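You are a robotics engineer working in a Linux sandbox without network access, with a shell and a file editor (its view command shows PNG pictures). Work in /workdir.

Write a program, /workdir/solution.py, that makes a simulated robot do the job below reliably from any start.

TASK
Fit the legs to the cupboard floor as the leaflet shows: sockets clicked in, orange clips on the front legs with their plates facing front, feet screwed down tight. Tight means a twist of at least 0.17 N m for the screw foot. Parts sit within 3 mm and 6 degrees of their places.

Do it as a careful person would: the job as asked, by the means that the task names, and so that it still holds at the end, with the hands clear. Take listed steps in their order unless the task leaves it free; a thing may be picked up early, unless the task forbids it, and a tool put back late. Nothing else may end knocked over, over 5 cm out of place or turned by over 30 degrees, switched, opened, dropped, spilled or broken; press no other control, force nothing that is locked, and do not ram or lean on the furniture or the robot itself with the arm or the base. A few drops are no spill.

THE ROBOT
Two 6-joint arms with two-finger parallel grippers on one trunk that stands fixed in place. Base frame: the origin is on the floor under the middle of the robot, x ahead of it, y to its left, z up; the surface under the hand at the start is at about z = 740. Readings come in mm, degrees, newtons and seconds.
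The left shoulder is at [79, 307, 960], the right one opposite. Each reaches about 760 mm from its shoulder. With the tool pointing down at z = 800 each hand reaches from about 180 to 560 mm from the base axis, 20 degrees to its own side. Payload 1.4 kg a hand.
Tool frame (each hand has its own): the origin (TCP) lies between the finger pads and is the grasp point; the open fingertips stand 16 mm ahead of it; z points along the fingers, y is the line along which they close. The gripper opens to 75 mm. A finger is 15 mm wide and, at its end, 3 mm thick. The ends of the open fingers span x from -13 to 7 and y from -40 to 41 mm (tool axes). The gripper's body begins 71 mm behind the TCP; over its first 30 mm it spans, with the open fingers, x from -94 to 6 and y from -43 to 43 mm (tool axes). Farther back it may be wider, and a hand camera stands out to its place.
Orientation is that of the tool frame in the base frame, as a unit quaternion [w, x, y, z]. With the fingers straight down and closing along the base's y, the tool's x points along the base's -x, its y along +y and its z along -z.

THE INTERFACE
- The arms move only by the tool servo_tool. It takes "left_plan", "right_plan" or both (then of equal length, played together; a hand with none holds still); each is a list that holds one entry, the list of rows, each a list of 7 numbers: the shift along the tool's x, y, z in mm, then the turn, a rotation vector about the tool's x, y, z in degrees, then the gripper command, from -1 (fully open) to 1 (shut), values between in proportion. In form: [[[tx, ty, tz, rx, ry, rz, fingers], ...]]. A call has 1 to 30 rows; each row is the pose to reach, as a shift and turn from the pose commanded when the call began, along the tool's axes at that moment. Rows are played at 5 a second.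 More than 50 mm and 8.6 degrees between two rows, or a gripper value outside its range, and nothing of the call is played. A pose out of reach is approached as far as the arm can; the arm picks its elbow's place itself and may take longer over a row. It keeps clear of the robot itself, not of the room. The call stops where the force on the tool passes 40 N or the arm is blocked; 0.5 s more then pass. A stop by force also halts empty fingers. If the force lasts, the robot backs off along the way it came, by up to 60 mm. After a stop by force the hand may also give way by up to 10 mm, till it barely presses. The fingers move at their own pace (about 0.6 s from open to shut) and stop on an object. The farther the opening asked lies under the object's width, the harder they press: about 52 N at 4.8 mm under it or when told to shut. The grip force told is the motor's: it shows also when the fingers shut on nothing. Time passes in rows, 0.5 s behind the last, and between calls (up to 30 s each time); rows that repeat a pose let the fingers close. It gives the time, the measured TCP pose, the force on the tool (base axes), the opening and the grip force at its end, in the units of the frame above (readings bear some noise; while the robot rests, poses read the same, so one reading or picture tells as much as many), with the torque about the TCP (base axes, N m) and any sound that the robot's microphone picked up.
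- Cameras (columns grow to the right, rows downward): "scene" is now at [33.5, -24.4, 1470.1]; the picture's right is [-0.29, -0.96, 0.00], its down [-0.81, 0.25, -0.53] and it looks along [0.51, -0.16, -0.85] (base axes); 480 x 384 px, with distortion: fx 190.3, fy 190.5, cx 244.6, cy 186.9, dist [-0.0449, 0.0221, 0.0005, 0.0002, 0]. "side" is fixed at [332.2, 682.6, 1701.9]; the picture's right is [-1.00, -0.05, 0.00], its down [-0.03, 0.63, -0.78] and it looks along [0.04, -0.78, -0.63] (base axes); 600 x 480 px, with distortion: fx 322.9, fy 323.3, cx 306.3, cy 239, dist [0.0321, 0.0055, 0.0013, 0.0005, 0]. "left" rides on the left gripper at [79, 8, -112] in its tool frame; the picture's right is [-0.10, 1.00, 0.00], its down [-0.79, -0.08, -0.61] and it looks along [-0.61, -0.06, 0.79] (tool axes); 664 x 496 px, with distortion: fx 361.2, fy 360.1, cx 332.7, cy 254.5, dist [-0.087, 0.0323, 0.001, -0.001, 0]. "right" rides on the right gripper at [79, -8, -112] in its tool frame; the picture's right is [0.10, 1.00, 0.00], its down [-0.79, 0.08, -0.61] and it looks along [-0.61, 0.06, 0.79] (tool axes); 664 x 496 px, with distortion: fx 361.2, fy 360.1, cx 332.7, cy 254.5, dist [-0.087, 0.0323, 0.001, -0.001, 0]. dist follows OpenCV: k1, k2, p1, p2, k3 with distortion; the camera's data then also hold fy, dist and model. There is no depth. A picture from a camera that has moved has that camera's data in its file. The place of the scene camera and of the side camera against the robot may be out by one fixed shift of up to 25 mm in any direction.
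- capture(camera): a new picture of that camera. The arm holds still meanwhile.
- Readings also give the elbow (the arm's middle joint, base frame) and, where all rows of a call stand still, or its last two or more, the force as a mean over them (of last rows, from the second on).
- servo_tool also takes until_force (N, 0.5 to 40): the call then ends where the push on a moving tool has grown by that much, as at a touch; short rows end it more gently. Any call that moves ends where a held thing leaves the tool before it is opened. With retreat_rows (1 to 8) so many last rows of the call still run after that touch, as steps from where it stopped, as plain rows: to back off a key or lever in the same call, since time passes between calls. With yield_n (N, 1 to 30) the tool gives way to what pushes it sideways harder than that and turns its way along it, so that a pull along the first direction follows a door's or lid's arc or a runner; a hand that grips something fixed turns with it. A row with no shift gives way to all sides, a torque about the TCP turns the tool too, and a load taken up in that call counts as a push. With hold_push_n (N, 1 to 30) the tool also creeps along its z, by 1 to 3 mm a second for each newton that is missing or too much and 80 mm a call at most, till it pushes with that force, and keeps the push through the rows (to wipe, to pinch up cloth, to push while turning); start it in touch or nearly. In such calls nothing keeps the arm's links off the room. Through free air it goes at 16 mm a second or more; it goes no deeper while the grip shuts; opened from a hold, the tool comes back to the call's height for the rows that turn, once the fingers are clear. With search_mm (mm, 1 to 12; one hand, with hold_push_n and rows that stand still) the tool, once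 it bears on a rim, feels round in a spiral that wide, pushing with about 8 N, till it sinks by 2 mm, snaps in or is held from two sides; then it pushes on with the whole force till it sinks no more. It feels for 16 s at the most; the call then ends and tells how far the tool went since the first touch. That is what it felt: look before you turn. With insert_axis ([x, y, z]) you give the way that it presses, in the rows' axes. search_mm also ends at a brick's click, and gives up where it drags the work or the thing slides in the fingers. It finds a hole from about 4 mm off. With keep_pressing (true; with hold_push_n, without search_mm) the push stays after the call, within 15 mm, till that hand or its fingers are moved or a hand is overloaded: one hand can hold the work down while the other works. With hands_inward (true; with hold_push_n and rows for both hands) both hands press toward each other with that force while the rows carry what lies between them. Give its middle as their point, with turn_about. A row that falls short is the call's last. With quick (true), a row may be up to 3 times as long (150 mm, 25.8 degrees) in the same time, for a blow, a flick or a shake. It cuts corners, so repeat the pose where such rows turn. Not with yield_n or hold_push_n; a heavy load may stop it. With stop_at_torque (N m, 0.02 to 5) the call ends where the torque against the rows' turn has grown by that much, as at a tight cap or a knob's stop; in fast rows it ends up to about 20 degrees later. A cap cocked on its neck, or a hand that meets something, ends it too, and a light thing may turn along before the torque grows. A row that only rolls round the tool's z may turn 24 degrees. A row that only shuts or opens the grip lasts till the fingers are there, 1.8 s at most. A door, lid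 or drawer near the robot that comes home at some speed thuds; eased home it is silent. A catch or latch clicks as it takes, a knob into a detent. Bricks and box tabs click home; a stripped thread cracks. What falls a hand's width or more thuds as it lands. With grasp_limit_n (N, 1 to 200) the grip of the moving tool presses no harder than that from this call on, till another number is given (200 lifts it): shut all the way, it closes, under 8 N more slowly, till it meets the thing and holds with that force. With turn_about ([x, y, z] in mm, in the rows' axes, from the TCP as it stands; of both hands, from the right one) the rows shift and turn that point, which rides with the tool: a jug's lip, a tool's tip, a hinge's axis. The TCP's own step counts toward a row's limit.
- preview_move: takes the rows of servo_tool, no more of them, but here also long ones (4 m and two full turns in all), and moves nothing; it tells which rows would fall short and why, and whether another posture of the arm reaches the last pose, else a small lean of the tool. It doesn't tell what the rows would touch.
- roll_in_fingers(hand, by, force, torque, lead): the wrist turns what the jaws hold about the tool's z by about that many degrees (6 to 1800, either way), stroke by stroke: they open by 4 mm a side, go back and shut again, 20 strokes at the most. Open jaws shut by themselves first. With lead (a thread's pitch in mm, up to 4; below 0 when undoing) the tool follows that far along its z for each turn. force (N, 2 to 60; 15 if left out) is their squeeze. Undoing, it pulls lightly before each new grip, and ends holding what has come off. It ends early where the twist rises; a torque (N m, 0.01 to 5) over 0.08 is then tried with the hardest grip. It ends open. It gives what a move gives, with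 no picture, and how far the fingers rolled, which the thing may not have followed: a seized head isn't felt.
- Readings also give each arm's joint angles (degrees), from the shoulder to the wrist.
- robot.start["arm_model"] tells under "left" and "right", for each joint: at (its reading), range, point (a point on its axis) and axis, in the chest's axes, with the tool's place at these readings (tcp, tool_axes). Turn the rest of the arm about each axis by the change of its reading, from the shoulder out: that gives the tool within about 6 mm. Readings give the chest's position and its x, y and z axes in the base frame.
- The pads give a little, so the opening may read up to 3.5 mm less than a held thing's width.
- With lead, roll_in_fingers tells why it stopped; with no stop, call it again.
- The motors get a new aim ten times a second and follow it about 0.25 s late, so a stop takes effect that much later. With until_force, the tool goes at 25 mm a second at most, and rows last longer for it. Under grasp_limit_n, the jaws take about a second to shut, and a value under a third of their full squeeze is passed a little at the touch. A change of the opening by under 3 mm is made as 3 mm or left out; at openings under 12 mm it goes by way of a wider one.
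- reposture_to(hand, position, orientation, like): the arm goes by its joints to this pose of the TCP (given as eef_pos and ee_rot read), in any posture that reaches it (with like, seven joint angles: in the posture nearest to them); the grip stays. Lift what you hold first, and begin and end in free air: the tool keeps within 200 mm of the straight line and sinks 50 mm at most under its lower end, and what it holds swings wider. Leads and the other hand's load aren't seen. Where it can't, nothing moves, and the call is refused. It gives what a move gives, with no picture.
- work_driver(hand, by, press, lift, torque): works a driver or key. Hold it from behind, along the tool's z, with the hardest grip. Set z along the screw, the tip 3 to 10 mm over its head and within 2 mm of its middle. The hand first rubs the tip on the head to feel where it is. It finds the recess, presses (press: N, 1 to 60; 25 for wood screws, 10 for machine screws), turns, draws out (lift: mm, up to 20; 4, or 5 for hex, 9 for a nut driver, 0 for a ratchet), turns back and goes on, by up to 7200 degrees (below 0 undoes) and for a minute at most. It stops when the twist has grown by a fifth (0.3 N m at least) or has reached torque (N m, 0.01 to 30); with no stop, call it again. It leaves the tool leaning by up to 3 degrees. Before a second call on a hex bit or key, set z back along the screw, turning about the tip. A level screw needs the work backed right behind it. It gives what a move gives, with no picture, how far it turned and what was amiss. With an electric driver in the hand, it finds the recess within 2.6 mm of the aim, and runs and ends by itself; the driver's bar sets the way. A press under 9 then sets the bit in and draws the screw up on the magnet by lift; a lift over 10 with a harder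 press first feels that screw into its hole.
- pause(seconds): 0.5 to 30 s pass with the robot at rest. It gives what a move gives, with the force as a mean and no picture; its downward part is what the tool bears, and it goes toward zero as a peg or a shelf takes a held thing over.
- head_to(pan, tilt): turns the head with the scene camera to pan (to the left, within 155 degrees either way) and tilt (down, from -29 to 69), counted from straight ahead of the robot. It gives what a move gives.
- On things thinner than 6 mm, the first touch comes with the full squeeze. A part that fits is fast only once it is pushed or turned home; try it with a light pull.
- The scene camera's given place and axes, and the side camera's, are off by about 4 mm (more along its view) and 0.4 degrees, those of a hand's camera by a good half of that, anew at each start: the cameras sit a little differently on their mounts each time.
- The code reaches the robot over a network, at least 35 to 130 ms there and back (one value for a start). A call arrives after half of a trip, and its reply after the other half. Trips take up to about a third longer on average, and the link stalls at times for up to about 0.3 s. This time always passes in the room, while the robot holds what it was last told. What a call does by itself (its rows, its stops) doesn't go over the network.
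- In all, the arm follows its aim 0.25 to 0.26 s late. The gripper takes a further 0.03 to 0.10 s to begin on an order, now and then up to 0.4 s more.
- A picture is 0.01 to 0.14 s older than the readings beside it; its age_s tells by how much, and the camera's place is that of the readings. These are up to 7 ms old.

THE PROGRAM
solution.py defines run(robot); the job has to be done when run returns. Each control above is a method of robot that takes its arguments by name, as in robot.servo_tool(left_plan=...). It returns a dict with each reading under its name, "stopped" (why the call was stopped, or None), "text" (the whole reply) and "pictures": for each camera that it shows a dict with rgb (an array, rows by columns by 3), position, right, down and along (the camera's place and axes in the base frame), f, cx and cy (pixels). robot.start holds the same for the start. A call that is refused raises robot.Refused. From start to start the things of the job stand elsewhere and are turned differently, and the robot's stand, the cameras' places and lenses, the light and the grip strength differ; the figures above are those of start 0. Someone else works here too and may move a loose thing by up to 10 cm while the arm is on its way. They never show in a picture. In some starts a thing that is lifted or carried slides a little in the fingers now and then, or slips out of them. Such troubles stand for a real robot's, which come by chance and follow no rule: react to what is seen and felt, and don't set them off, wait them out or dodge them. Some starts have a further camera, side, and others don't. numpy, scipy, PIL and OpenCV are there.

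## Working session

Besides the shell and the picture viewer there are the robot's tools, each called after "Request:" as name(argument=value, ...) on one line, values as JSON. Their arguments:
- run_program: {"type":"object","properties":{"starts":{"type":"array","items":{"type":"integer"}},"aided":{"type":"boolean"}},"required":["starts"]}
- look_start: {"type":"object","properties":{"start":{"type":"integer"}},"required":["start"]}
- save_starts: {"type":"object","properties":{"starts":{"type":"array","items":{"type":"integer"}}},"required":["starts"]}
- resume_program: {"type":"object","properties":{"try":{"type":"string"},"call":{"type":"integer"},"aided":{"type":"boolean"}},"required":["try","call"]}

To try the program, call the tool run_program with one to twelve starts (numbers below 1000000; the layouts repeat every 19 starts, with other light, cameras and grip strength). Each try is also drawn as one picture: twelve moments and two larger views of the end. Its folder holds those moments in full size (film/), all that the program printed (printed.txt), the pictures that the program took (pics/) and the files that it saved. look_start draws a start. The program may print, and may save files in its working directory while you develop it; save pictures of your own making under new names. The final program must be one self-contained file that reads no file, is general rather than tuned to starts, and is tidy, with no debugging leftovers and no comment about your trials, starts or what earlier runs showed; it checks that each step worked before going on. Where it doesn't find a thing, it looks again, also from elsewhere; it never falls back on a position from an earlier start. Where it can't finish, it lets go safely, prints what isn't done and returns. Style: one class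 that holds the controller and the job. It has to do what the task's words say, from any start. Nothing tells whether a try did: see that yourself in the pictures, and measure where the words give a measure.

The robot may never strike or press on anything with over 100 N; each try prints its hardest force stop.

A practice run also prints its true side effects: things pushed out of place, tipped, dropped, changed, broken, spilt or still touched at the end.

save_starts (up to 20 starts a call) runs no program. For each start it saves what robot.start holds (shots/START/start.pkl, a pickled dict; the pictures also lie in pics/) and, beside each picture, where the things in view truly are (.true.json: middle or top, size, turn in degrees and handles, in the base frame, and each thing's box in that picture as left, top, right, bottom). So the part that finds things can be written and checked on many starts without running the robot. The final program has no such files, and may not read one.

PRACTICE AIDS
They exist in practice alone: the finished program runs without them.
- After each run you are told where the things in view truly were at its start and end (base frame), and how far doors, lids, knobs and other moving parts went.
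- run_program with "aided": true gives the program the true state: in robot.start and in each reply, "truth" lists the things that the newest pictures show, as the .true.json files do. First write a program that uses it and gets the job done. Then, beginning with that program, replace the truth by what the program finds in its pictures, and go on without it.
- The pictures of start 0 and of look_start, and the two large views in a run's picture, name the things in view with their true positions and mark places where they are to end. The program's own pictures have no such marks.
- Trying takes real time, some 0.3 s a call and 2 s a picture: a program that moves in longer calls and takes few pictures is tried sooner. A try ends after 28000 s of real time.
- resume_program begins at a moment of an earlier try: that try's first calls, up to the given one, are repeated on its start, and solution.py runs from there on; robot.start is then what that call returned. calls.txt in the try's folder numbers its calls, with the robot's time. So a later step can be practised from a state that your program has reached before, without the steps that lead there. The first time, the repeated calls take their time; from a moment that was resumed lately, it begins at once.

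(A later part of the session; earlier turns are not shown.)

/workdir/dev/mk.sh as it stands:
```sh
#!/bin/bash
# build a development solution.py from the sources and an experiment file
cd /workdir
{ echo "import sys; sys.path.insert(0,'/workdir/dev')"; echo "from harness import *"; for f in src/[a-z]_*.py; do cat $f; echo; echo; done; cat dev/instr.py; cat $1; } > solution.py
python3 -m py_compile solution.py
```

```bash
cd /workdir && sed -n 1,270p src/e_job.py
```

```text
    # ------------------------------------------------------------ choosing grasps

    def awkwardness(self, hand, tools, opening, rise, ignore, wanted=12):
        """How hard it is for a hand to come down by rise to each of these tool poses; inf if it can't."""
        room = np.minimum(self.room(hand, tools), self.room(hand, lifted(tools, rise)))
        costs, near = np.full(room.shape, np.inf), room > 2
        if near.any():
            points, tools = gripper_points(opening), tools[near]
            tops = lifted(tools, rise)
            own = np.minimum(self.robot_gap(hand, tools, opening), self.robot_gap(hand, tops, opening))
            gaps = [0.6 * own - 1.5, self.clearance(apply_each(tools, points[points[:, 2] < -10]), ignore)]
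            for share in (0, 0.4, 0.8) if np.any(tops[:, 0, 3] > tools[:, 0, 3] + 5) else (0,):
                gaps.append(self.clearance(apply_each(tools + share * (tops - tools), points), ignore, ground=False))
            gap = np.min(gaps, 0)
            sway = np.nan_to_num(arm_joints(hand, tools)[:, 4] - 90)
            cost = 30 / room[near] + np.maximum(wanted - gap, 0) ** 2 / wanted + (sway / 40) ** 2
            costs[near] = np.where(gap > -3, cost, np.inf)
        return costs

    def blindness(self, hand, tools, point):
        """How badly the robot's shelf hides a point from the camera at each of these tool poses."""
        eyes = (tools @ self.mount[hand])[..., :3, 3]
        return np.clip(6 - shelf_gap(eyes, np.subtract(point, eyes)) / 2, 0, 20)

    def lean_costs(self, hand, point, opening, rise, ignore):
        """Awkwardness of each heading and pitch for a hand whose pads meet at a point."""
        tools = shift(*point) @ LEANS
        costs = self.awkwardness(hand, tools, opening, rise, ignore) + ((PITCHES - 18) / 22) ** 2
        return costs + np.minimum(self.blindness(hand, lifted(tools, rise), point), 5)

    def table_costs(self, part, place):
        kind = part.kind
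        return {hand: self.lean_costs(hand, apply(place, [0, 0, kind.grip]), kind.opening, kind.rise, [part])
                for hand in SIDE}

    def corner_costs(self, name, corner):
        kind, ignore = KINDS[name], self.stack(corner) + [p for p in self.loose(name) if self.on_floor(p)]
        point = apply(self.seat(name, corner), [0, 0, kind.grip])
        extra = 25 * (name == "leg") * (PITCHES < -5)  # held like that, a leg hides its square peg from the camera
        extra = extra + (name == "socket") * np.maximum(np.abs(PITCHES - 10) - 12, 0) ** 2 / 30  # it would skid
        return {hand: self.lean_costs(hand, point, kind.width + 14, kind.travel + kind.hover, ignore) + extra
                for hand in SIDE}

    def on_floor(self, part):
        return self.ground_height(part.pose[:3, 3]) > TABLE

    def repeat_costs(self, hand, part, headings):
        """What speaks against headings from which the hand has tried for this part before."""
        earlier = [heading for by, heading, spot in self.tried
                   if by == hand and np.linalg.norm(spot - part.pose[:3, 3]) < 25]
        return 6 * np.exp(-(wrap(np.subtract.outer(headings, earlier)) / 25) ** 2).sum(-1)

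    def grip_costs(self, hand, part, place):
        costs = self.repeat_costs(hand, part, HEADINGS)
        if part.name == "clip":  # the fingers have to keep off its plate and its gap
            skew = np.abs(wrap(HEADINGS - yaw_of(place) - 90, 180))
            costs += np.where(skew < 33, (skew / 12) ** 2, np.inf)
        return costs[:, None]

    def pair_up(self, part, start, pick_costs, end, put_costs):
        """The cheapest grasp that serves at both ends, given each hand's costs there."""
        period, ways = part.kind.period or 7.5, []
        steps = {int(round((yaw_of(end) - yaw_of(start) + spin) / 7.5)) for spin in np.arange(0, 360, period)}
        for hand in SIDE:
            costs = pick_costs[hand] + self.grip_costs(hand, part, start)
            costs += np.min([np.roll(put_costs[hand], -step, 0) for step in steps], 0)
            heading, pitch = np.unravel_index(costs.argmin(), costs.shape)
            ways.append(Record(part=part, hand=hand, lean=LEANS[heading, pitch, :3, :3], cost=costs[heading, pitch],
                               corner=None, place=end))
        return min(ways, key=lambda way: way.cost)

    def free_places(self, part):
        """Places where a part can be stood for a while, the handiest for both arms first."""
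        spots = [apply(self.floor(), [x, 5, 0]) for x in (0, -50, 50) if part.name != "foot"]
        grid = box(range(240, 480, 40), range(-280, 281, 40), [TABLE])
        spots += sorted(grid, key=lambda spot: np.hypot(spot[0] - 300, spot[1]))
        places = []
        for spot in spots:
            clear = self.clearance(spot + [[0, 0, 5]], [part], ground=False) > 50
            level = np.all(self.ground_height(spot + circle(45, 0, 12)) == round(spot[2]))
            borne = cv2.pointPolygonTest(self.bench, tuple(spot[:2]), False) > 0
            if clear and level and borne and all(np.linalg.norm(spot - p[:3, 3]) > 45 for p in places):
                places.append(upright(*spot))
        return places[:10]

    def effort(self, part, corner):
        """Roughly what it takes to pick a part up and to put one on a corner."""
        ends = self.table_costs(part, part.pose), self.corner_costs(part.name, corner)
        return sum(min(60, *(costs[hand].min() for hand in SIDE)) for costs in ends)

    def first_of(self, moves):
        """Which move to make first: an easy one that is not in the way of the others, or that they would hinder."""
        efforts, harm = np.array([self.effort(*move) for move in moves]), np.zeros((len(moves), len(moves)))
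        for i, j in itertools.permutations(range(len(moves)), 2):
            part, corner = moves[i]
            place, part.pose, part.corner = part.pose, np.eye(4), corner
            harm[i, j] = self.effort(*moves[j]) - efforts[j]
            part.pose, part.corner = place, None
        on_floor = np.array([self.on_floor(part) for part, _ in moves])
        return np.argmin((harm - harm.T).sum(1) + (efforts / 13) ** 3 - 150 * on_floor)

    def plan(self, name):
        """The next move: a loose part straight to a free corner, or first to a place where it is easier to take."""
        parts, corners = [p for p in self.loose(name) if not p.kind.tilt], self.open_corners(name)
        picks = [self.table_costs(part, part.pose) for part in parts]
        puts = {corner: self.corner_costs(name, corner) for corner in corners}
        ways = {(index, corner): self.pair_up(part, part.pose, picks[index], self.seat(name, corner), puts[corner])
                for index, part in enumerate(parts) for corner in corners}
        pairings = [list(enumerate(order)) for order in itertools.permutations(corners, len(parts))]
        pairing = min(pairings, key=lambda pairs: sum(min(ways[pair].cost, 40) for pair in pairs))

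        index, corner = pairing[self.first_of([(parts[index], corner) for index, corner in pairing])]
        part, best = parts[index], ways[index, corner]
        best.corner = corner
        best.cost += 25 * (name == "leg" and part.pose[0, 3] < SHADE_REACH)  # its peg doesn't show in the shadow
        for place in self.free_places(part) if best.cost > 20 else []:
            there = self.table_costs(part, place)
            for yaw in np.arange(0, part.kind.period or 1, 15):
                rest = place @ upright(0, 0, 0, yaw)
                way = self.pair_up(part, part.pose, picks[index], rest, there)
                way.cost += 8 + self.pair_up(part, rest, there, self.seat(name, corner), puts[corner]).cost
                best = min(best, way, key=lambda option: option.cost)
        if np.isinf(best.cost):
            self.forget(part, part.pose[:2, 3])
            raise Setback(f"no hand can take a {name} to its corner")
        return best

    def plan_righting(self, part):
        """The grasp across a fallen part and where to turn it toward upright, or else to lay it more handily."""
        kind, spins, ways = part.kind, np.arange(0, 360, part.kind.flats), []
        holds = np.array([tool_pose((0, 0, kind.grip), side, angle) @ shift(*-PAD)
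                          for side in (-90, 90) for angle in range(-180, 180, 5)])
        tools, point = part.pose @ pose(turn(2, spins))[:, None] @ holds, apply(part.pose, [0, 0, kind.grip])
        gap = self.clearance(apply_each(tools, np.concatenate(finger_solids(kind.opening))), self.parts)
        either = np.where(gap > -3, np.maximum(2 - gap, 0) ** 2, np.inf)
        either += (lean_of(tools) / 40) ** 2 + (tools[..., 2, 1] / 0.2) ** 2

        def put_costs(hand, turns, tilt):
            puts = turns[:, None] @ resting(kind, tilt) @ holds
            return self.awkwardness(hand, puts, kind.width + 14, 30, [part], 8) + (lean_of(puts) / 40) ** 2

        for hand in SIDE:
            picks = either + self.awkwardness(hand, tools, kind.opening, kind.rise, [part], 8)
            picks += self.repeat_costs(hand, part, heading_of(tools))
            picks += self.blindness(hand, lifted(tools, kind.rise), point)
            for place in self.free_places(part)[:5] if np.isfinite(picks).any() else []:
                turns = place @ pose(turn(2, HEADINGS[::2]))
                righted, laid = put_costs(hand, turns, kind.righted), put_costs(hand, turns, kind.tilt)
                onward = (laid + righted.min(0)).min(1, keepdims=True)
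                for tilt, puts in ((kind.righted, righted), (kind.tilt, laid + np.minimum(onward, 60) + 25)):
                    costs = picks[:, None] + puts
                    spin, yaw, hold = np.unravel_index(costs.argmin(), costs.shape)
                    rests = turns[yaw] @ pose(turn(2, [0, -7.5, 7.5, -15, 15])) @ resting(kind, tilt, -spins[spin])
                    ways.append(Record(hand=hand, lean=tools[spin, hold, :3, :3], cost=costs.min(), rests=rests))
        best = min(ways, key=lambda way: way.cost, default=None)
        if best is None or np.isinf(best.cost):
            self.forget(part, point[:2])
            raise Setback(f"no hand can stand a fallen {part.name} up")
        return best

    def handiest(self, hand, poses, rise, ignore):
        """Which of these poses of the held part is the handiest."""
        part = self.held[hand]
        costs = self.awkwardness(hand, np.array(poses) @ inverse(part.grasp), part.kind.width + 14, rise, ignore)
        return None if np.isinf(costs.min()) else costs.argmin()

    # ------------------------------------------------------------ taking hold

    def see_part(self, view, part):
        """Corrects a loose part's place from a view. Gives how far it was off, or None if it isn't seen."""
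        if shelf_gap(view.camera[:3, 3], self.middle_of(part) - view.camera[:3, 3]) < 0:
            return None
        fit = self.locate(view, part.kind, part.pose, self.mask(view, [part], part), 36, not part.kind.tilt)
        if fit.support < 0.6 or fit.count < 25:
            return None
        moved, spun = np.linalg.norm(fit.moved), abs(wrap(yaw_of(fit.pose) - yaw_of(part.pose), 90))
        part.pose = shift(*fit.moved) @ part.pose if fit.peg_hidden and moved < 7 and spun > 10 else fit.pose
        return moved

    def see_held(self, view, least_support=0.55):
        """Corrects how the held part sits in the fingers from a view."""
        part = self.held[view.hand]
        mask = self.mask(view, [part], part)

        def fit_near(grasp, spread, reaches):
            pivot, axes = shift(*apply(inverse(grasp), PAD)), pose(grasp[:3, :3].T)

            def place(x):
                change = axes @ from_step(x[:6]) @ inverse(axes) @ upright(0, 0, 0, x[6])
                return view.from_tool @ grasp @ pivot @ change @ inverse(pivot)

            return fit_shape(view, part.kind.shape, place, spread, mask, reaches=reaches)

        fit = fit_near(part.grasp, part.spread, (5, 3, 2.5, 2.5))
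        for grasp, scale, reaches in ((part.taken, 0.7, (5, 3, 2.5, 2.5)), (part.grasp, 1, (10, 7, 5, 3, 2.5)),
                                      (part.grasp, 2, (22, 16, 11, 7, 5, 3, 2.5))):
            if fit.support < 0.88:
                other = fit_near(grasp, np.diag(scale * GRASP_SPREAD) ** 2, reaches)
                fit = other if other.support > fit.support + 0.08 else fit
        if fit.support > least_support:
            part.grasp = inverse(view.from_tool) @ fit.to_camera
            part.spread = fit.covariance + np.diag(0.15 * GRASP_SPREAD) ** 2

    def pick(self, hand, part, lean):
        kind = part.kind
        self.tried.append((hand, heading_of(lean), part.pose[:3, 3]))
        self.take_turn(hand)
        self.fingers[hand] = 1 - kind.opening / 37.5

        def grip_pose(rise=0.0):
            return lifted(pose(lean, apply(part.pose, [0, 0, kind.grip])) @ shift(*-PAD), rise)

        def hover():
            if np.isinf(self.awkwardness(hand, grip_pose()[None], kind.opening, kind.rise, [part])[0]):
                raise Setback(f"a {part.name} has to be taken another way")
            if not self.travel(hand, grip_pose(kind.rise)):
                raise Setback(f"the way to a {part.name} is blocked")

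        for _ in range(3):
            hover()
            moved = self.see_part(self.photograph(hand), part)
            if moved is None:
                view = self.look_at(hand, self.middle_of(part), 240)
                if view is None or self.see_part(view, part) is None:
                    self.forget(part, part.pose[:2, 3])
                    raise Setback(f"a {part.name} is not where it was")
                hover()
            if moved is None or moved < 7:
                break
        self.line(hand, grip_pose(kind.rise))
        if not self.settle(hand, grip_pose(), mm=1.2, degrees=1.5, tries=4, until_force=16):
            raise Setback(f"the fingers did not get round a {part.name}")
        self.set_fingers(hand, 0, grasp_limit_n=200)
        if not kind.width - 5 < self.opening(hand) < kind.width + 3:
            self.set_fingers(hand, kind.opening)
            self.forget(part, part.pose[:2, 3])
            raise Setback(f"the fingers missed a {part.name}")
        part.grasp, part.spread = inverse(self.tool(hand)) @ part.pose, np.diag(GRASP_SPREAD) ** 2
        part.grasp[1, 3] -= apply(part.grasp, [0, 0, kind.grip])[1]
        self.held[hand], part.taken = part, part.grasp
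        self.see_held(self.photograph(hand), 0.8)
        self.line(hand, lifted(self.tool(hand), max(28, kind.travel + 8) if self.on_floor(part) else 28))

    def let_go(self, hand):
        part, self.held[hand] = self.held[hand], None
        self.set_fingers(hand, part.kind.width + 14)

    def rise(self, hand, mm):
        self.line(hand, shift(z=mm) @ self.tool(hand))

    def set_down(self, hand, poses):
        """Puts the held part down in the handiest of these poses. False if the hand can't get to any."""
        part, choice = self.held[hand], self.handiest(hand, poses, 30, [])
        if choice is None or not self.travel(hand, shift(z=25) @ poses[choice] @ inverse(part.grasp)):
            return False
        view = self.photograph(hand)
        self.see_floor(view)
        self.see_held(view)
        goal = poses[choice] @ inverse(part.grasp)
        self.settle(hand, shift(z=8) @ goal, mm=1.5, tries=3)
        self.line(hand, shift(z=-12) @ goal, 2, until_force=8)
        part.pose = shift(*(self.tool(hand) @ part.grasp - poses[choice])[:2, 3]) @ poses[choice]
        self.let_go(hand)
        self.rise(hand, KINDS[part.name].rise + 10)
        if part.kind.tilt:
            self.forget(part, part.pose[:2, 3])
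        else:
            part.kind = KINDS[part.name]
        return True
```

```bash
cd /workdir && sed -n 270,520p src/e_job.py
```

```text
    def stand_up(self, part):
        way = self.plan_righting(part)
        self.pick(way.hand, part, way.lean)
        if not self.set_down(way.hand, way.rests):
            raise Setback(f"a fallen {part.name} can't be brought to a free place")

    # ------------------------------------------------------------ fitting

    def look(self, hand):
        """Measures the held part and the floor in one view. False if the hand had to go and look for the floor."""
        view = self.photograph(hand)
        self.see_held(view)
        return self.find_floor(view)

    def line_up(self, hand, corner):
        """Brings the held part over a corner. Gives the turn at which it is to go in."""
        part = self.held[hand]
        kind, above = part.kind, part.kind.travel + part.kind.hover
        spins = np.arange(0, 360, kind.period or 7.5)
        if part.name == "clip":  # screwing the foot on will drag it back, the farther the more the hand leans
            spins = spins + 3 + min(abs(self.plan_strokes(corner).pitch), 30) / 10
        asides = [-0.5 * np.array(CORNERS[corner])] if part.name == "leg" else []  # a leg hides its own socket
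        for aside in asides + [(0, 0)] * 4:
            seat = self.seat(part.name, corner)
            choice = self.handiest(hand, [seat @ upright(0, 0, 0, spin) for spin in spins], above, self.stack(corner))
            if choice is None:
                break
            goal = upright(*aside, above, spins[choice])
            if self.travel(hand, seat @ goal @ inverse(part.grasp)) and self.look(hand):
                if np.linalg.norm(self.held_offset(hand, corner) - [0, 0, above]) < 7:
                    return spins[choice]
        raise Setback(f"the {part.name} can't be brought over its corner")

    def held_offset(self, hand, corner):
        part = self.held[hand]
        return (inverse(self.seat(part.name, corner)) @ self.tool(hand) @ part.grasp)[:3, 3]

    def insert(self, hand, corner):
        """Pushes the held part home at a corner, trying again to one side where it meets the rim."""
        part, spin = self.held[hand], self.line_up(hand, corner)
        kind, home, clicks = part.kind, THREAD_START * (part.name == "foot"), self.clicks

        def goal(x, y, z):
            return self.seat(part.name, corner) @ upright(x, y, z, spin) @ inverse(part.grasp)

        def is_home():
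            return self.clicks > clicks if part.name == "socket" else self.held_offset(hand, corner)[2] < home + 2.5

        def meet(aim):
            for force in (kind.push, kind.push + 8):  # the joints' friction may end a push before anything is met
                self.push(hand, goal(*aim, kind.travel - 20), force)
                if self.held_offset(hand, corner)[2] < kind.travel + 1.3:
                    break
            self.loosen_floor(0.4, 0.15)
            return self.held_offset(hand, corner)

        def drive_home():
            for force in kind.push + np.array([0, 6, 12]):
                x, y, height = self.held_offset(hand, corner)
                if not is_home():
                    self.press(hand, force) if height < home + 7 else self.push(hand, goal(x, y, home - 24), force)
            return is_home()

        odds, rims, since_look = 1 / (1 + np.sum(PECKS ** 2, 1) / 2.5) ** 2.5, [kind.travel], np.inf
        for _ in range(12):
            if since_look >= 3:
                self.settle(hand, goal(0, 0, kind.travel + 5), part.grasp[:3, 3], mm=1.0, tries=4)
                spin, since_look = spin if self.look(hand) else self.line_up(hand, corner), 0
            aim = PECKS[(catch_chance(PECKS[:, None] - PECKS, kind.slack, 0.4) @ odds).argmax()]
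            self.settle(hand, goal(*aim, kind.travel + 2), part.grasp[:3, 3], mm=0.5)
            tried = self.held_offset(hand, corner)[:2]
            *spot, height = meet(aim)
            slid, entered = np.linalg.norm(spot - tried) > 7, height < np.median(rims) - 3
            if is_home() and part.name == "socket" or entered and not slid and drive_home():
                return self.leave_fitted(hand, corner, spin)
            rims += [height] * (not entered)
            since_look += 3 if slid or entered else 1
            odds *= 1 - 0.85 * catch_chance(PECKS - tried, kind.slack, 0.25)
            self.rise(hand, kind.travel + 4 - self.held_offset(hand, corner)[2])
        raise Setback(f"the {part.name} would not go in")

    def leave_fitted(self, hand, corner, spin):
        """Lets go of a part at its corner and checks by eye that it sits right."""
        part = self.held[hand]
        kind, home = KINDS[part.name], THREAD_START * (part.name == "foot")
        yaw = wrap(yaw_of(inverse(self.floor()) @ self.tool(hand) @ part.grasp), kind.period) if kind.period else 0
        part.kind, part.corner, part.pose = kind, corner, upright(0, 0, home, yaw)
        self.let_go(hand)
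        self.rise(hand, 12 if part.name == "foot" else kind.travel + 20)
        view = self.photograph(hand)
        self.see_floor(view)
        self.inspect(view, part)
        askew = part.name == "clip" and abs(yaw_of(part.pose) - spin) > 2 + 0.5 * self.setbacks
        if part.name == "socket":
            part.pose = np.eye(4)
        elif part.pose[2, 3] > home + 4 or askew:
            part.pose, part.corner = self.pose_of(part), None
            raise Setback(f"the {part.name} does not sit right")
        part.done = part.name != "foot"

    def inspect(self, view, part):
        """Measures the height and turn of a part at its corner. False if it can't be made out."""
        base = view.from_world @ self.pose_of(part)
        spread = np.diag([0.7, 0.7, 4, 0.5, 0.5, 6 if part.kind.period else 0.01]) ** 2
        mask = view.robot if part.name == "foot" else self.mask(view, [part], part)
        fits = [fit_shape(view, part.kind.shape, lambda x: base @ from_step(x), spread, mask, reaches=reaches)
                for reaches in ((5, 3, 2.5, 2.5), (16, 11, 7, 5, 3, 2.5))]
        fit = fits[int(fits[1].support > fits[0].support + 0.08)]
        if fit.support < 0.6 or fit.count < 30:
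            return False
        part.pose = part.pose @ upright(0, 0, fit.x[2], fit.x[5])
        return True

    # ------------------------------------------------------------ screwing

    def plan_strokes(self, corner):
        """The hand, pitch and range of headings that turn a corner's foot with the longest easy stroke."""
        tools = shift(*apply(self.seat("foot", corner), [0, 0, KINDS["foot"].grip])) @ LEANS
        plans = []
        for hand in SIDE:
            costs = self.awkwardness(hand, tools, 68, THREAD_START + 22, self.stack(corner))
            for pitch, first in itertools.product(range(len(PITCHES)), range(len(HEADINGS))):
                worst = np.maximum.accumulate(np.roll(costs[:, pitch], -first)[:21])
                merits = 40 * np.log(np.arange(21) + 1e-3) - 3 * worst - abs(PITCHES[pitch])
                steps = merits.argmax()
                plans.append(Record(merit=merits[steps], hand=hand, pitch=PITCHES[pitch],
                                    end=HEADINGS[first], start=HEADINGS[first] + 7.5 * steps))
        best = max(plans, key=lambda plan: plan.merit)
        if np.isinf(best.merit) or best.start == best.end:
            raise Setback("no hand can turn a foot")
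        return best

    def screw(self, part):
        """Turns a foot down its thread, stroke by stroke, till it is tight."""
        plan = self.plan_strokes(part.corner)
        hand, grip = plan.hand, KINDS["foot"].grip

        def at(heading, rise=0.0):
            return tool_pose(apply(self.pose_of(part), [0, 0, grip + rise]), heading, plan.pitch) @ shift(*-PAD)

        def heading_now():
            middle = (plan.start + plan.end) / 2
            return middle + wrap(heading_of(self.tool(hand)) - middle)

        def swing(end, step, lead, **options):
            start, origin = heading_now(), inverse(self.reading(hand))
            headings = np.linspace(start, end, int(abs(end - start) / step) + 2)[1:]
            joints = [self.joints_for(hand, at(h, lead * (h - start) / 360)) for h in headings]
            rows = [to_step(origin @ arm_frames(hand, j)[-1]) for j in joints if not np.isnan(j).any()]
            stopped = self.servo(hand, rows or [np.zeros(6)], **options)["stopped"]
            return stopped, start - heading_now()

        self.take_turn(hand)
        self.fingers[hand] = 1 - 68 / 37.5
        if not (self.travel(hand, at(plan.start, 22)) and self.find_floor(self.photograph(hand))):
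            raise Setback("the hand did not get over a foot")
        self.line(hand, at(plan.start, 22))
        turned, stops = 0.0, 0
        while turned < 2600 and stops < 6 and not part.done:
            self.settle(hand, at(plan.start), mm=1.5, degrees=2, tries=2)
            view = self.photograph(hand)
            self.loosen_floor(0.5, 0.2)
            if not any([self.see_floor(view), self.inspect(view, part)]):
                raise Setback("a foot can't be made out")
            self.settle(hand, at(plan.start), mm=1.0, degrees=2, tries=3)
            last = stops > 0 and part.pose[2, 3] < 2.5
            self.set_fingers(hand, 0, grasp_limit_n=22 if last else 18)
            if not 45 < self.opening(hand) < 53:
                self.set_fingers(hand, 68)
                raise Setback("the fingers missed a foot")
            if last:
                stopped, angle = swing(max(plan.end, plan.start - 40), 2, 0, stop_at_torque=0.3)
                part.done = bool(stopped)
            else:
                stopped, angle = swing(plan.end, 7.5, THREAD_PITCH, stop_at_torque=0.2)
            stops = stops + 1 if stopped else 0
            turned += max(angle, 10)
            part.pose = shift(z=max(part.pose[2, 3] - THREAD_PITCH * angle / 360, 0))
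            self.set_fingers(hand, 68)
            if not part.done:
                swing(plan.start, 14, 0, quick=True)
        self.rise(hand, 30)
        if not part.done:
            raise Setback("a foot did not come tight")

    # ------------------------------------------------------------ the job

    def fit_next(self, name):
        unturned = [p for p in self.parts if p.name == "foot" and p.corner is not None and not p.done]
        if unturned:
            return self.screw(unturned[0])
        if self.missing(name):
            self.search(name)
        if not self.loose(name):
            raise Setback(f"a {name} can't be found")
        for part in self.loose(name):
            if part.kind.tilt and (self.on_floor(part) or all(p.kind.tilt for p in self.loose(name))):
                return self.stand_up(part)
        way = self.plan(name)
        self.pick(way.hand, way.part, way.lean)
        if way.corner is not None:
            self.insert(way.hand, way.corner)
            if name == "foot":
                self.screw(way.part)
        else:
            spins = np.arange(0, 360, KINDS[name].period or 7.5)
            if not self.set_down(way.hand, [way.place @ upright(0, 0, 0, spin) for spin in spins]):
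                raise Setback(f"the {name} can't be brought to a free place")

    def free_hands(self):
        """Lifts the hands off the work and puts down whatever they still hold."""
        for hand in SIDE:
            part = self.held[hand]
            if self.tool(hand)[2, 3] < FLOOR_TOP + 140:
                self.rise(hand, 28)
            if part is not None:
                rests = pose(turn(2, HEADINGS)) @ resting(part.kind, part.kind.tilt, part.kind.spin)
                if not any(self.set_down(hand, place @ rests) for place in self.free_places(part)):
                    self.line(hand, shift(z=TABLE - self.tool(hand)[2, 3]) @ self.tool(hand), 4, until_force=8)
                    self.let_go(hand)
                    self.forget(part, self.tool(hand)[:2, 3])
                    self.rise(hand, 60)

    def fit_all(self, name):
        """Fits all parts of a name, starting afresh after each setback. False if it has to give up."""
        self.setbacks, troubled = 0, False
        for _ in range(30):
            if not self.open_corners(name) or self.setbacks >= 10:
                break
            try:
                if troubled:
                    self.free_hands()
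                troubled = False
                self.fit_next(name)
            except Setback as setback:
                print(f"Trying again: {setback}.")
                self.setbacks, troubled = self.setbacks + 1, True
        return not self.open_corners(name)

    def run(self):
        try:
            if self.survey():
                all(self.fit_all(name) for name in KINDS)
            self.free_hands()
            for hand in SIDE:
                self.park(hand)
        except Setback as setback:
            print(f"Stopping: {setback}.")
        left = [f"{len(self.open_corners(name))} x {name}" for name in KINDS if self.open_corners(name)]
        print("Not done: " + ", ".join(left) if left else "All legs are fitted.")
```

```bash
cd /workdir && cat src/b_parts.py; cat dev/instr.py; cat dev/x6.py dev/x9.py
```

```text
# ---------------------------------------------------------------- shapes (mm)

TABLE = 740.0
FLOOR_TOP = TABLE + 18
FLOOR_HALF = (150.3, 130.3)
CORNERS = [(-105.0, -75.0), (105.0, -75.0), (-105.0, 85.0), (105.0, 85.0)]  # the front is at -y
PEGS = [(x, y, 0) for x in (-16, 16) for y in (-16, 16)]
LEAFLET_HALF, LEAFLET_LEAN = 210.0, 28.0
JIG_BOXES = [((-86, 17, 0), (86, 450, 28)), ((-15, -3, 0), (15, 20, 9)), ((-20, 20, 0), (8, 110, 48)),
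             ((-60, 105, 0), (100, 450, 110))]
JIG_LEAFLET = (205, 305, 0)  # like the boxes, from the tip of the green tab that holds the neighbouring jig down
PAD = np.array([0.0, 0.0, 8.0])  # the tool point that a gripped part's axis passes through


def circle(radius, z, sides=24):
    a = np.arange(sides) * 2 * np.pi / sides
    r = radius * 2 / (1 + np.cos(np.pi / sides))
    return np.c_[r * np.cos(a), r * np.sin(a), np.full(sides, float(z))]


def rectangle(half_x, half_y, z):
    return np.array([[half_x, half_y, z], [-half_x, half_y, z], [-half_x, -half_y, z], [half_x, -half_y, z]], float)


def turned(*profile):
    return np.concatenate([circle(radius, z) for radius, z in profile])


def box(xs, ys, zs):
    return np.array(list(itertools.product(xs, ys, zs)), float)


def make_shape(tone, solids, marks=(), ground=()):
    """Convex solids, lines on their tops and lines beneath them; a line run clockwise is dark inside."""
    return Record(tone=tone, solids=list(solids), marks=list(marks), ground=list(ground))


def socket_shape():
    plate = [rectangle(*half, z) for half in ((25.6, 24.6), (24.6, 25.6)) for z in (11, 13.9)]
    plate += [rectangle(24.6, 24.6, z) for z in (10, 14.9)]
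    solids = [np.concatenate(plate), turned((18.65, 15), (18.65, 35))]
    return make_shape("dark", solids, [rectangle(11.27, 11.27, 35)[::-1]])


def leg_shape():
    return make_shape("dark", [box((-10.9, 10.9), (-10.9, 10.9), (0, 20)), turned((16, 20), (16, 24.5), (14, 26.5)),
                               turned((13.85, 24), (13.85, 69.5), (12.5, 71.5)), turned((17.45, 31.7), (17.45, 36)),
                               turned((12.25, 71), (12.25, 90), (10.9, 92))])


def clip_shape():
    angles = np.radians(np.linspace(126, 414, 13))
    ring = [np.array([[r * np.cos(a), r * np.sin(a), z] for r in (15, 19) for a in pair for z in (0.1, 15.9)])
            for pair in zip(angles, angles[1:])]
    return make_shape("orange", ring + [box((-7.3, 7.3), (-28, -16), (0.1, 15.9)),
                                        box((-22, 22), (-31, -27.8), (0.1, 15.9))])


def foot_shape():
    """Against the white floor a foot may be the brighter or the darker."""
    solids = [turned((25, 24), (25, 30.3), (23.8, 32)), turned((17.05, 0), (17.05, 24))]
    return make_shape("either", solids, [circle(23.6, 32)])


def finger_solids(opening):
    lower = [[6.4, 0, 14.8], [-5.7, 0, 14.8], [6.4, 2.3, 14.8], [-5.7, 2.3, 14.8], [-26.6, 3, -11.4]]
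    middle = [[-26.6, 0, -11.4], [6.4, 7.2, -11.4], [6.4, 0, -11.4]]
    upper = [[-74.3, 0.8, -46.2], [6.4, 21.7, -46.2], [6.4, 1, -46.2]]
    return [(np.array(corners) + [0, opening / 2, 0]) * [1, side, 1]
            for side in (-1, 1) for corners in (lower + middle, middle + upper)]


def gripper_solids(opening):
    half = opening / 2 + 25
    body = [box((-80, 6.4), (-half, half), (-70, -50)), box((-80, 6.4), (-50, 50), (-110, -70))]
    return finger_solids(opening) + body


def gripper_points(opening):
    """Points over the outside of the hand, its camera and the wrist."""
    points = []
    for share in np.linspace(0, 1, 7):
        z, back = 16 - 61 * share, -6 - 75 * share
        for x, side in itertools.product(np.linspace(back, 6.5, 2 + int(4 * share)), (-1, 1)):
            points += [[x, side * opening / 2, z], [x, side * (opening / 2 + 3 + 24 * share ** 1.5), z]]
    half = opening / 2 + 35
    points = [points, box(np.linspace(-94, 6, 6), np.linspace(-half, half, 8), (-50,)),
              box((-94, -44, 6), (-half, half), (-68,)), box((-94, -44, 6), (-45, 45), (-95,)),
              box((10, 28, 46, 64), (-8, 8), (-114,)), box((70, 88, 100), (-22, 0, 22), (-130, -104))]
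    points += [circle(r, z, 8) + [-44, 0, 0] for r, z in ((34, -120), (55, -150), (75, -180))]
    return np.concatenate(points)


def probes(*rings):
    """Pairs of points just inside and outside a part's outline; x is toward the camera."""
    pairs = [[(r * np.cos(a), r * np.sin(a), z) for r in (inner, outer)]
             for z, inner, outer, degrees in rings for a in np.radians(degrees)]
    return np.array(pairs)


def make_kind(name, shape, rough=None, extras=(), **facts):
    """A kind of part as it stands upright.

    rough: its shape from afar; extras: solids left out of the shape; tiers: radii and tops that it stays within;
    width, grip: its width and height where the pads take it; period: its symmetry in degrees, 0 if round;
    seat: its height over the floor's top when home; travel: the way from first touch to there;
    hover: the gap left for a look; push: the force (N) that brings it home; slack: how far off it still goes in.
    """
    return Record(name=name, shape=shape, rough=rough or shape, solids=shape.solids + list(extras), tilt=0, spin=0,
                  rise=facts["height"] - facts["grip"] + 26, **facts)


def dropped(name, tilt, righted, spin=0, flats=15, marks=(), **changes):
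    """A kind of part as it may rest after a fall: spun about its own axis, then tilted.

    Let go at the tilt righted, it rolls on toward upright. The fingers can take it every flats degrees round it.
    """
    kind = KINDS[name]
    pegs = [turned((3.9, 0), (3.9, 10)) + peg for peg in PEGS if name == "socket"]
    bare = make_shape(kind.shape.tone, kind.shape.solids + pegs, kind.shape.marks if 0 < tilt < 45 else marks)
    facts = dict(vars(kind), tilt=tilt, spin=spin, rough=bare, probes=FALLEN_PROBES)
    if tilt:
        facts.update(shape=bare, righted=righted, flats=flats, rise=48, period=kind.period if tilt == 180 else 360,
                     tiers=[(max(kind.height / 2, 35), kind.height / 2 + 24)])
    return Record(**{**facts, **changes})


def resting(kind, tilt, spin=0):
    """Pose of a part that is spun and tilted by so much and touches the ground under its middle."""
    tilted = pose(turn(0, tilt) @ turn(2, spin)) @ shift(z=-kind.height / 2)
    return shift(z=-apply(tilted, np.concatenate(kind.solids))[:, 2].min()) @ tilted


KINDS = {kind.name: kind for kind in (
    make_kind("socket", socket_shape(), extras=[box((-20, 20), (-20, 20), (0, 10))], tiers=[(33, 15), (19, 35)],
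              count=4, height=35, width=38, opening=62, grip=28, period=90,
              seat=-10, travel=10, hover=25, push=22, slack=1.1,
              probes=probes((13, 20, 42, range(-90, 91, 30)), (35, 8, 38, [140, 180, 220]), (33, 13, 40, [-110, 110]))),
    make_kind("leg", leg_shape(), tiers=[(19, 36), (17, 92)],
              count=4, height=92, width=28, opening=56, grip=56, period=90,
              seat=5, travel=20, hover=25, push=14, slack=1.1,
              probes=probes(*[(z, 6, 22, [-90, 90]) for z in (10, 30, 50, 70, 88)], (92, 3, 21, [160, 200]),
                            (0, 5, 25, [-20, 20]))),
    make_kind("clip", clip_shape(), tiers=[(36, 16)],
              count=2, height=16, width=37, opening=60, grip=12.5, period=360,
              seat=41, travel=56, hover=14, push=14, slack=2.5,
              probes=probes((10, 16, 46, range(0, 360, 30)))),
    make_kind("foot", foot_shape(), rough=make_shape("white", foot_shape().solids[:1]), tiers=[(25, 32)],
              count=4, height=32, width=50, opening=74, grip=27, period=0,
              seat=74.3, travel=22.7, hover=14, push=8, slack=1.6,
              probes=probes((30, 18, 32, range(90, 271, 30)), (25, 18, 34, range(-60, 61, 30)))))}
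FALLEN_PROBES = probes((14, 8, 50, range(0, 360, 30)))
BY_PLATE = dict(grip=12.5, width=51, opening=74, flats=90)
BY_SLEEVE = dict(grip=10, width=34, opening=62, marks=[circle(17, 0), circle(13, 0)])
DROPPED = [dropped("socket", 108, 30, **BY_PLATE), dropped("socket", 180, 112, **BY_PLATE),
           dropped("socket", 63, 15, **BY_PLATE), dropped("socket", 131, 100, 45, **BY_PLATE),
           dropped("socket", 160, 105, **BY_PLATE), dropped("socket", 12, 0),
           *(dropped("socket", 33, 0, spin) for spin in (0, 30, 60)),
           dropped("leg", 95.5, 0, grip=50), dropped("clip", 90, 30, grip=8, flats=180),
           dropped("foot", 0, 0), dropped("foot", 20, 0), dropped("foot", 72, 20),
           dropped("foot", 180, 100, **BY_SLEEVE), dropped("foot", 157, 100, **BY_SLEEVE)]
THREAD_START, THREAD_PITCH = 15.7, 4.0  # a foot rests this far over its seat before it is turned
# logging of the perception steps (development only)
_mv=make_view
def make_view(p):
    v=_mv(p); v.rgb=np.asarray(p['rgb'],np.uint8); return v
def _wrap(name,after,before=None):
    f=getattr(LegFitter,name)
    def g(self,*a,**k):
        if before: before(self,*a,**k)
        t=time.process_time()
        try: r=f(self,*a,**k)
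        except Setback as e:
            if name in('fit_next','free_hands'): log('SETBACK',e,'#',N(self),'p',self.robot.pics,self.now['clock'])
            raise
        if after: after(self,r,time.process_time()-t,*a,**k)
        return r
    setattr(LegFitter,name,g)
tilt_of=lambda m: np.degrees(np.arccos(np.clip(m[2,2],-1,1)))
_hp=lambda R:(round(float(heading_of(R)),1),round(float(np.degrees(np.arcsin(R[2,0])))))
N=lambda s: s.robot.n+getattr(s.robot,'base',0)
def _meas(s,r,t,view,shape,*a,**k):
    log(f'   measure p{s.robot.pics} {view.hand[0]} sup {r.support:.2f} n {r.count} surprise {r.surprise:.1f}',r.x)
_wrap('measure',_meas)
_wrap('find_parts',lambda s,r,t,views,name,*a: log('FOUND',name,[(p.pose[:2,3].round().tolist(),round(yaw_of(p.pose)),p.kind.tilt) for p in r],f'{t:.1f}s',[(x['centre'],x['tilt']) for x in s.robot.truth or [] if x['name']==TRUE[name] and (x['tilt'] or not r)] if s.robot.pics>22 else ''))
_wrap('find_leaflet',lambda s,r,t,*a: log('leaflet',[(apply(l,[96,0,0]),round(yaw_of(l)-90)) for l in s.leaflets],f'{t:.1f}s'))
_wrap('travel',lambda s,r,t,hand,goal: r or log('TRAVEL FAILED',hand,goal[:3,3],s.tool(hand)[:3,3],'#',N(s)))
_wrap('survey',lambda s,r,t: log('survey',r,'floor',s.state[FLOOR_STATE],'jig',None if s.jig is None else s.jig[:2,3],'\n',s.state[:21],'\n',s.state[27:48],f'{t:.1f}s'))
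def checkpoint(f,*a):
    d={k:v for k,v in f.__dict__.items() if k not in('robot','now')}
    pickle.dump(d,open(f'ck{N(f)}.pkl','wb')); log('CHECKPOINT',N(f),f.now['clock'],*a)
def resume(robot,run,st,n):
    f=LegFitter.__new__(LegFitter); f.robot=Rec(robot); f.robot.base=n; f.now=dict(robot.start); f.__dict__.update(pickle.load(open(rundir(run,st)+f'/ck{n}.pkl','rb'))); return f
_wrap('fit_next',None,checkpoint)
TRUE={'socket':'leg socket','leg':'cabinet leg','clip':'plinth clip','foot':'screw foot','floor':'cupboard floor'}
def true(f,name,near):
    L=[x for x in f.robot.truth or [] if x['name']==TRUE[name]]
    if not L: return None
    x=min(L,key=lambda x:np.linalg.norm(np.array(x['centre'])-near)); return x['centre'],x['yaw'],x['tilt']
def save(view,fit,name,sc=2):
    if not edges(fit): return
    lo=np.maximum(fit.pixels.min(0).astype(int)-25,0);hi=fit.pixels.max(0).astype(int)+25
    a=view.rgb[lo[1]:hi[1],lo[0]:hi[0]].astype(np.float32);a=np.clip((a/np.percentile(a,99))**0.6*235,0,255).astype(np.uint8)
    if max(a.shape)>330: sc=1
    a=cv2.resize(a,None,fx=sc,fy=sc,interpolation=cv2.INTER_CUBIC)
    for p,n,o in zip(fit.pixels,fit.normals,fit.on_edge):
        q=((p-lo+.5)*sc-.5);cv2.line(a,tuple(np.rint(q).astype(int)),tuple(np.rint(q+n*2).astype(int)),(0,255,0) if o else (255,0,0),1)
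    os.makedirs('ov',exist_ok=True); Image.fromarray(a[::-1,::-1]).save('ov/'+name+'.jpg',quality=88)
_fit=fit_shape; FITS=[]
def fit_shape(view,shape,place,cov,mask,*a,**k):
    r=_fit(view,shape,place,cov,mask,*a,**k); r.args=view,shape,mask; FITS.append(r); del FITS[:-40]; return r
def edges(fit):
    view,shape,mask=fit.args; _,fit.pixels,fit.normals=outline(view,shape,fit.to_camera,mask)
    if len(fit.pixels)<5: return False
    fit.misses,c=find_edges(view,shape.tone,fit.pixels,fit.normals,2.5); fit.on_edge=(abs(fit.misses)<1)&(c>.03); return True
def _clear(*a,**k): FITS.clear()
def _best():
    b=FITS[0]
    for f in FITS[1:]:
        if f.support>b.support+.08: b=f
    return b
def _held(s,r,t,view,*a):
    fit=_best(); log(f'   held p{s.robot.pics} sup {fit.support:.2f}/{len(FITS)} n {fit.count}',fit.x); save(view,fit,f'{s.robot.pics}held')
_wrap('see_held',_held,_clear)
def _insp(s,r,t,view,part):
    fit=_best(); P=s.pose_of(part); log(f'  INSPECT p{s.robot.pics} {part.name} {part.corner} {r} sup {fit.support:.2f} n {fit.count}',fit.x,f'z {part.pose[2,3]:.1f} yaw {yaw_of(part.pose):.1f}','true',true(s,part.name,P[:3,3]),(true(s,'floor',P[:3,3]) or [0,0])[1]); save(view,fit,f'{s.robot.pics}insp')
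_wrap('inspect',_insp,_clear)
_wrap('see_floor',lambda s,r,t,view: (r and FITS[-1].support>.85) or save(view,_best(),f'{s.robot.pics}floor'),_clear)
_wrap('see_shelf',lambda s,r,t,view: log('SHELF',s.state[FLOOR_STATE],true(s,'floor',s.floor()[:3,3])))
def _loc(s,r,t,view,kind,guess,mask,reach,*a,**k):
    if reach>20:
        log(f'   locate p{s.robot.pics} {kind.name} {kind.tilt} sup {r.support:.2f} n {r.count}',r.moved,round(wrap(yaw_of(r.pose)-yaw_of(guess),kind.period or 1),1),'true',true(s,kind.name,guess[:3,3])); save(view,r,f'{s.robot.pics}loc')
_wrap('locate',_loc)
def _rel(s,hand):
    p=s.held[hand]
    if p is None: return ''
    P=s.tool(hand)@p.grasp; c=min(range(4),key=lambda c:np.linalg.norm((s.seat(p.name,c)-P)[:2,3])); e=inverse(s.seat(p.name,c))@P
    return f'rel {e[:3,3]} yaw {wrap(yaw_of(e),KINDS[p.name].period or 1):.1f} tilt {tilt_of(e):.1f}'
def _settle(s,r,t,hand,goal,*a,**k):
    here=s.tool(hand); log('   settle',r,(here-goal)[:3,3],to_step(inverse(goal)@here)[3:],_rel(s,hand),'#',N(s))
_wrap('settle',_settle)
_wrap('line',lambda s,r,t,hand,goal,*a,**k: 'until_force' in k and (s.held[hand] is not None or not r) and log('  PUSH',k['until_force'],_rel(s,hand),s.now.get('heard'),'#',N(s)))
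_wrap('plan',lambda s,r,t,*a: log('PLAN',r.part.name,r.part.pose[:2,3],r.hand,*_hp(r.lean),'->',r.corner,f'cost {r.cost:.1f} {t:.1f}s'))
_wrap('plan_strokes',lambda s,r,t,*a: log('STROKES',a,r.hand,r.pitch,r.start,r.end))
_wrap('pick',lambda s,r,t,hand,part,*a: log('PICKED',hand,part.name,'w',s.opening(hand),'#',N(s),s.now['clock']))
_wrap('screw',lambda s,r,t,part,*a: log('SCREWED',part.corner,[(n,true(s,n,s.pose_of(part)[:3,3])) for n in('foot','leg','clip','floor')]))
_wrap('plan_righting',lambda s,r,t,part: log('RIGHTING',part.name,part.kind.tilt,r.hand,*_hp(r.lean),'sway',round(np.degrees(np.arcsin(r.lean[2,1]))),'to',round(tilt_of(r.rests[0])),r.rests[0][:3,3],f'cost {r.cost:.1f} {t:.1f}s'))
_wrap('search',lambda s,r,t,name: log('SEARCHED',name,'missing',s.missing(name),f'{t:.1f}s'))
_wrap('set_down',lambda s,r,t,hand,poses: log('SETDOWN',r,poses[0][:3,3],'#',N(s)))
exec(open('/workdir/dev/snap.py').read())
def go(f):
    flush=add_snapshots(LegFitter,open('snaps.pkl','wb'),lambda f:f.robot.pics,lambda f:f.robot.truth)
    try: f.run()
    except Exception: log('CRASH',traceback.format_exc()); print('CRASH',traceback.format_exc()[-600:])
    flush(); log('END',f.now['clock'],N(f),f.robot.pics,'cpu',round(time.process_time()))
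def run(robot):
    go(LegFitter(Rec(robot)))
def run(robot):
    np.set_printoptions(precision=2)
    f=resume(robot,32,208,74); way=f.plan('socket'); hand,corner,part=way.hand,way.corner,way.part; kind=part.kind
    f.pick(hand,part,way.lean); spin=f.line_up(hand,corner)
    goal=lambda x,y,z: f.seat(part.name, corner) @ upright(x, y, z, spin) @ inverse(part.grasp)
    def st(tag): log(tag,_rel(f,hand),f.now[hand+'_contact_force'],f.now[hand+'_ft_torque'],'clicks',f.clicks,true(f,'floor',np.zeros(3)))
    f.settle(hand, goal(0, 0, kind.travel + 5), part.grasp[:3, 3], mm=1.0, tries=4); f.look(hand)
    for aim in [(3,-3),(-3,-3),(0,0),(0,-1),(-1,0),(0,1),(1,0)]:
        f.settle(hand, goal(*aim, kind.travel + 2), part.grasp[:3, 3], mm=0.5); st('before')
        f.push(hand,goal(*aim,kind.travel-14),14); st('after')
        h=f.held_offset(hand,corner)[2]
        if h<7: break
        f.rise(hand,kind.travel+4-h); st('risen')
    for F in (10,15,20,25,30,36):
        joints, origin = f.joints(hand), inverse(f.reading(hand))
        heights = [(arm_frames(hand, joints + d)[-1] @ part.grasp)[2, 3] for d in 0.01 * np.eye(7, 6, -1)]
        bend = -F * JOINT_GIVE * np.subtract(heights[1:], heights[0]) / np.radians(0.01) / 1000
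        P=[arm_frames(hand, joints + share * bend)[-1] for share in (.2,.4,.6,.8,.9,1,1,.7,.35,0)]
        r=f.servo(hand,[to_step(origin@p) for p in P[:7]]); log('F',F,'bend',bend,'moved',f.joints(hand)-joints); st('top')
        if not r['stopped']: f.servo(hand,[to_step(inverse(P[6])@p) for p in P[7:]])
        st('back')
    f.leave_fitted(hand,corner,spin); st('end')
```

```bash
cd /workdir && dev/mk.sh dev/x6.py && cat dev/stat.py && cat tmp/t82.py && cat tmp/t87.py
```

```text
import sys,re,glob
for d in sorted(glob.glob(f'/workdir/runs/{int(sys.argv[1]):03d}_start*')):
    out=[];cur=None
    for l in open(d+'/log.txt'):
        if l.startswith('PLAN'): w=l.replace('[',' ').replace(']',' ').split(); cur=[w[1][0]+w[8][0]+w[4][0]+w[6].split('.')[0],[]]; out.append(cur)
        m=re.match(r'  PUSH \d+ rel \[(.*?)\]',l)
        if m and cur: cur[1].append([float(x) for x in m.group(1).split()])
    print(d.split('start')[1],' '.join(f'{a}:{len(b)}' for a,b in out))
import re,glob,collections,numpy as np
rows=[]
for d in sorted(glob.glob('/workdir/runs/0*_start*')):
    if int(d.split('/')[-1][:3])<15: continue
    try: L=open(d+'/log.txt').read().splitlines()
    except: continue
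    cur=None
    for l in L:
        if l.startswith('PLAN'):
            w=l.replace('[',' ').replace(']',' ').split()
            try: cur=dict(d=d[-14:],name=w[1],hand=w[4],h=float(w[5]),p=float(w[6]),c=w[8],P=[]); rows.append(cur)
            except: cur=None
        if l.startswith(('SETBACK','INSPECT','  INSPECT','RIGHTING')): cur=None
        m=re.match(r'  PUSH (\d+) rel \[(.*?)\] yaw (\S+) tilt (\S+)',l)
        if m and cur: cur['P'].append([float(x) for x in m.group(2).split()]+[float(m.group(4)),int(m.group(1))])
for name in ('socket','leg','clip','foot'):
    R=[r for r in rows if r['name']==name and r['P'] and r['c']!='None']
    print(name,len(R))
    for p in sorted({r['p'] for r in R}):
        Q=[r for r in R if r['p']==p]
        print('  ',p,len(Q),'pushes',sorted(collections.Counter(len(r['P']) for r in Q).items()),'maxdrift',np.sort([round(max(np.hypot(*x[:2]) for x in r['P']),0) for r in Q])[::-1][:6])
for r in rows:
    if r['name'] in('socket','leg') and r['c']!='None' and (len(r['P'])>2 or any(np.hypot(*x[:2])>5 for x in r['P'])): print(r['d'],r['name'],r['hand'],r['h'],r['p'],r['c'],[tuple(x[:4]) for x in r['P'][:6]])
import re,glob,collections,numpy as np
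out=[]
for d in sorted(glob.glob('/workdir/runs/0*_start*')):
    if int(d.split('/')[-1][:3])<22: continue
    try: L=open(d+'/log.txt').read().splitlines()
    except: continue
    st={}; y0={}
    for l in L:
        if l.startswith('STROKES'):
            w=l.split(); st[int(w[1][1])]=w[2][0]+w[3]
        m=re.match(r'  INSPECT p\d+ clip (\d) .*true \(\[.*?\], (\S+), \d+\) (\S+)',l)
        if m: y0[int(m.group(1))]=float(m.group(2))-float(m.group(3))
        if l.startswith('SCREWED') and l.split()[1] in '01':
            c=int(l.split()[1]); T=dict(eval(l.split(' ',2)[2]))
            if T['clip'] and T['floor'] and np.hypot(*(np.array(T['clip'][0])-T['foot'][0])[:2])<20: out.append((d[-12:],c,st.get(c),y0.get(c),T['clip'][1]-T['floor'][1]))
print(collections.Counter(o[-1] for o in out))
for o in out:
    if abs(o[-1])>=3: print(o)
```

Request:
run_program(starts=[205], aided=true)

```text
start 205: the program ran to its end; ended at 1118 s after 751 calls; force stops 0; side effects: none; picture: runs/034_start205/film.png
truly, at the start (base frame, mm): cupboard floor middle [420.0, -8.0, 749.0], turned -89.0 degrees; cabinet leg middle [293.0, -226.0, 786.0], turned -106.0 degrees; cabinet leg middle [356.0, -213.0, 786.0], turned -117.0 degrees; cabinet leg middle [448.0, -223.0, 786.0], turned -72.0 degrees; cabinet leg middle [508.0, -196.0, 786.0], turned -94.0 degrees; plinth clip middle [346.0, -317.0, 748.0], turned -63.0 degrees; plinth clip middle [515.0, -291.0, 748.0], turned -119.0 degrees; leg socket middle [257.0, 215.0, 757.0], turned -69.0 degrees; screw foot middle [265.0, 321.0, 756.0], turned -16.0 degrees; leg socket middle [349.0, 208.0, 757.0], turned -97.0 degrees; screw foot middle [348.0, 294.0, 756.0], turned 147.0 degrees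; leg socket middle [440.0, 223.0, 757.0], turned 114.0 degrees; screw foot middle [498.0, 309.0, 756.0], turned -77.0 degrees; leg socket middle [607.0, 189.0, 757.0], turned -47.0 degrees; screw foot middle [635.0, 307.0, 756.0], turned 165.0 degrees; star knob middle [336.0, 490.0, 832.0], turned -90.0 degrees
truly, at the end (base frame, mm): cupboard floor middle [420.0, -9.0, 749.0], turned -89.0 degrees; cabinet leg middle [347.0, -115.0, 809.0], turned 180.0 degrees; cabinet leg middle [343.0, 95.0, 809.0], turned -90.0 degrees; cabinet leg middle [507.0, -112.0, 809.0], turned -89.0 degrees; cabinet leg middle [503.0, 98.0, 809.0], turned -90.0 degrees; plinth clip middle [335.0, 95.0, 807.0], turned -89.0 degrees; plinth clip middle [339.0, -115.0, 807.0], turned -93.0 degrees; leg socket middle [507.0, -112.0, 766.0], turned -179.0 degrees; screw foot middle [343.0, 95.0, 848.0], turned -144.0 degrees; leg socket middle [343.0, 95.0, 765.0], turned -89.0 degrees; screw foot middle [503.0, 98.0, 848.0], turned 122.0 degrees; leg socket middle [502.0, 98.0, 765.0], turned 91.0 degrees; screw foot middle [347.0, -115.0, 848.0], turned -134.0 degrees; leg socket middle [347.0, -115.0, 765.0], turned -89.0 degrees; screw foot middle [507.0, -112.0, 848.0], turned 124.0 degrees; star knob middle [336.0, 490.0, 832.0], turned -90.0 degrees
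Trying again: a socket is not where it was.
All legs are fitted.
```

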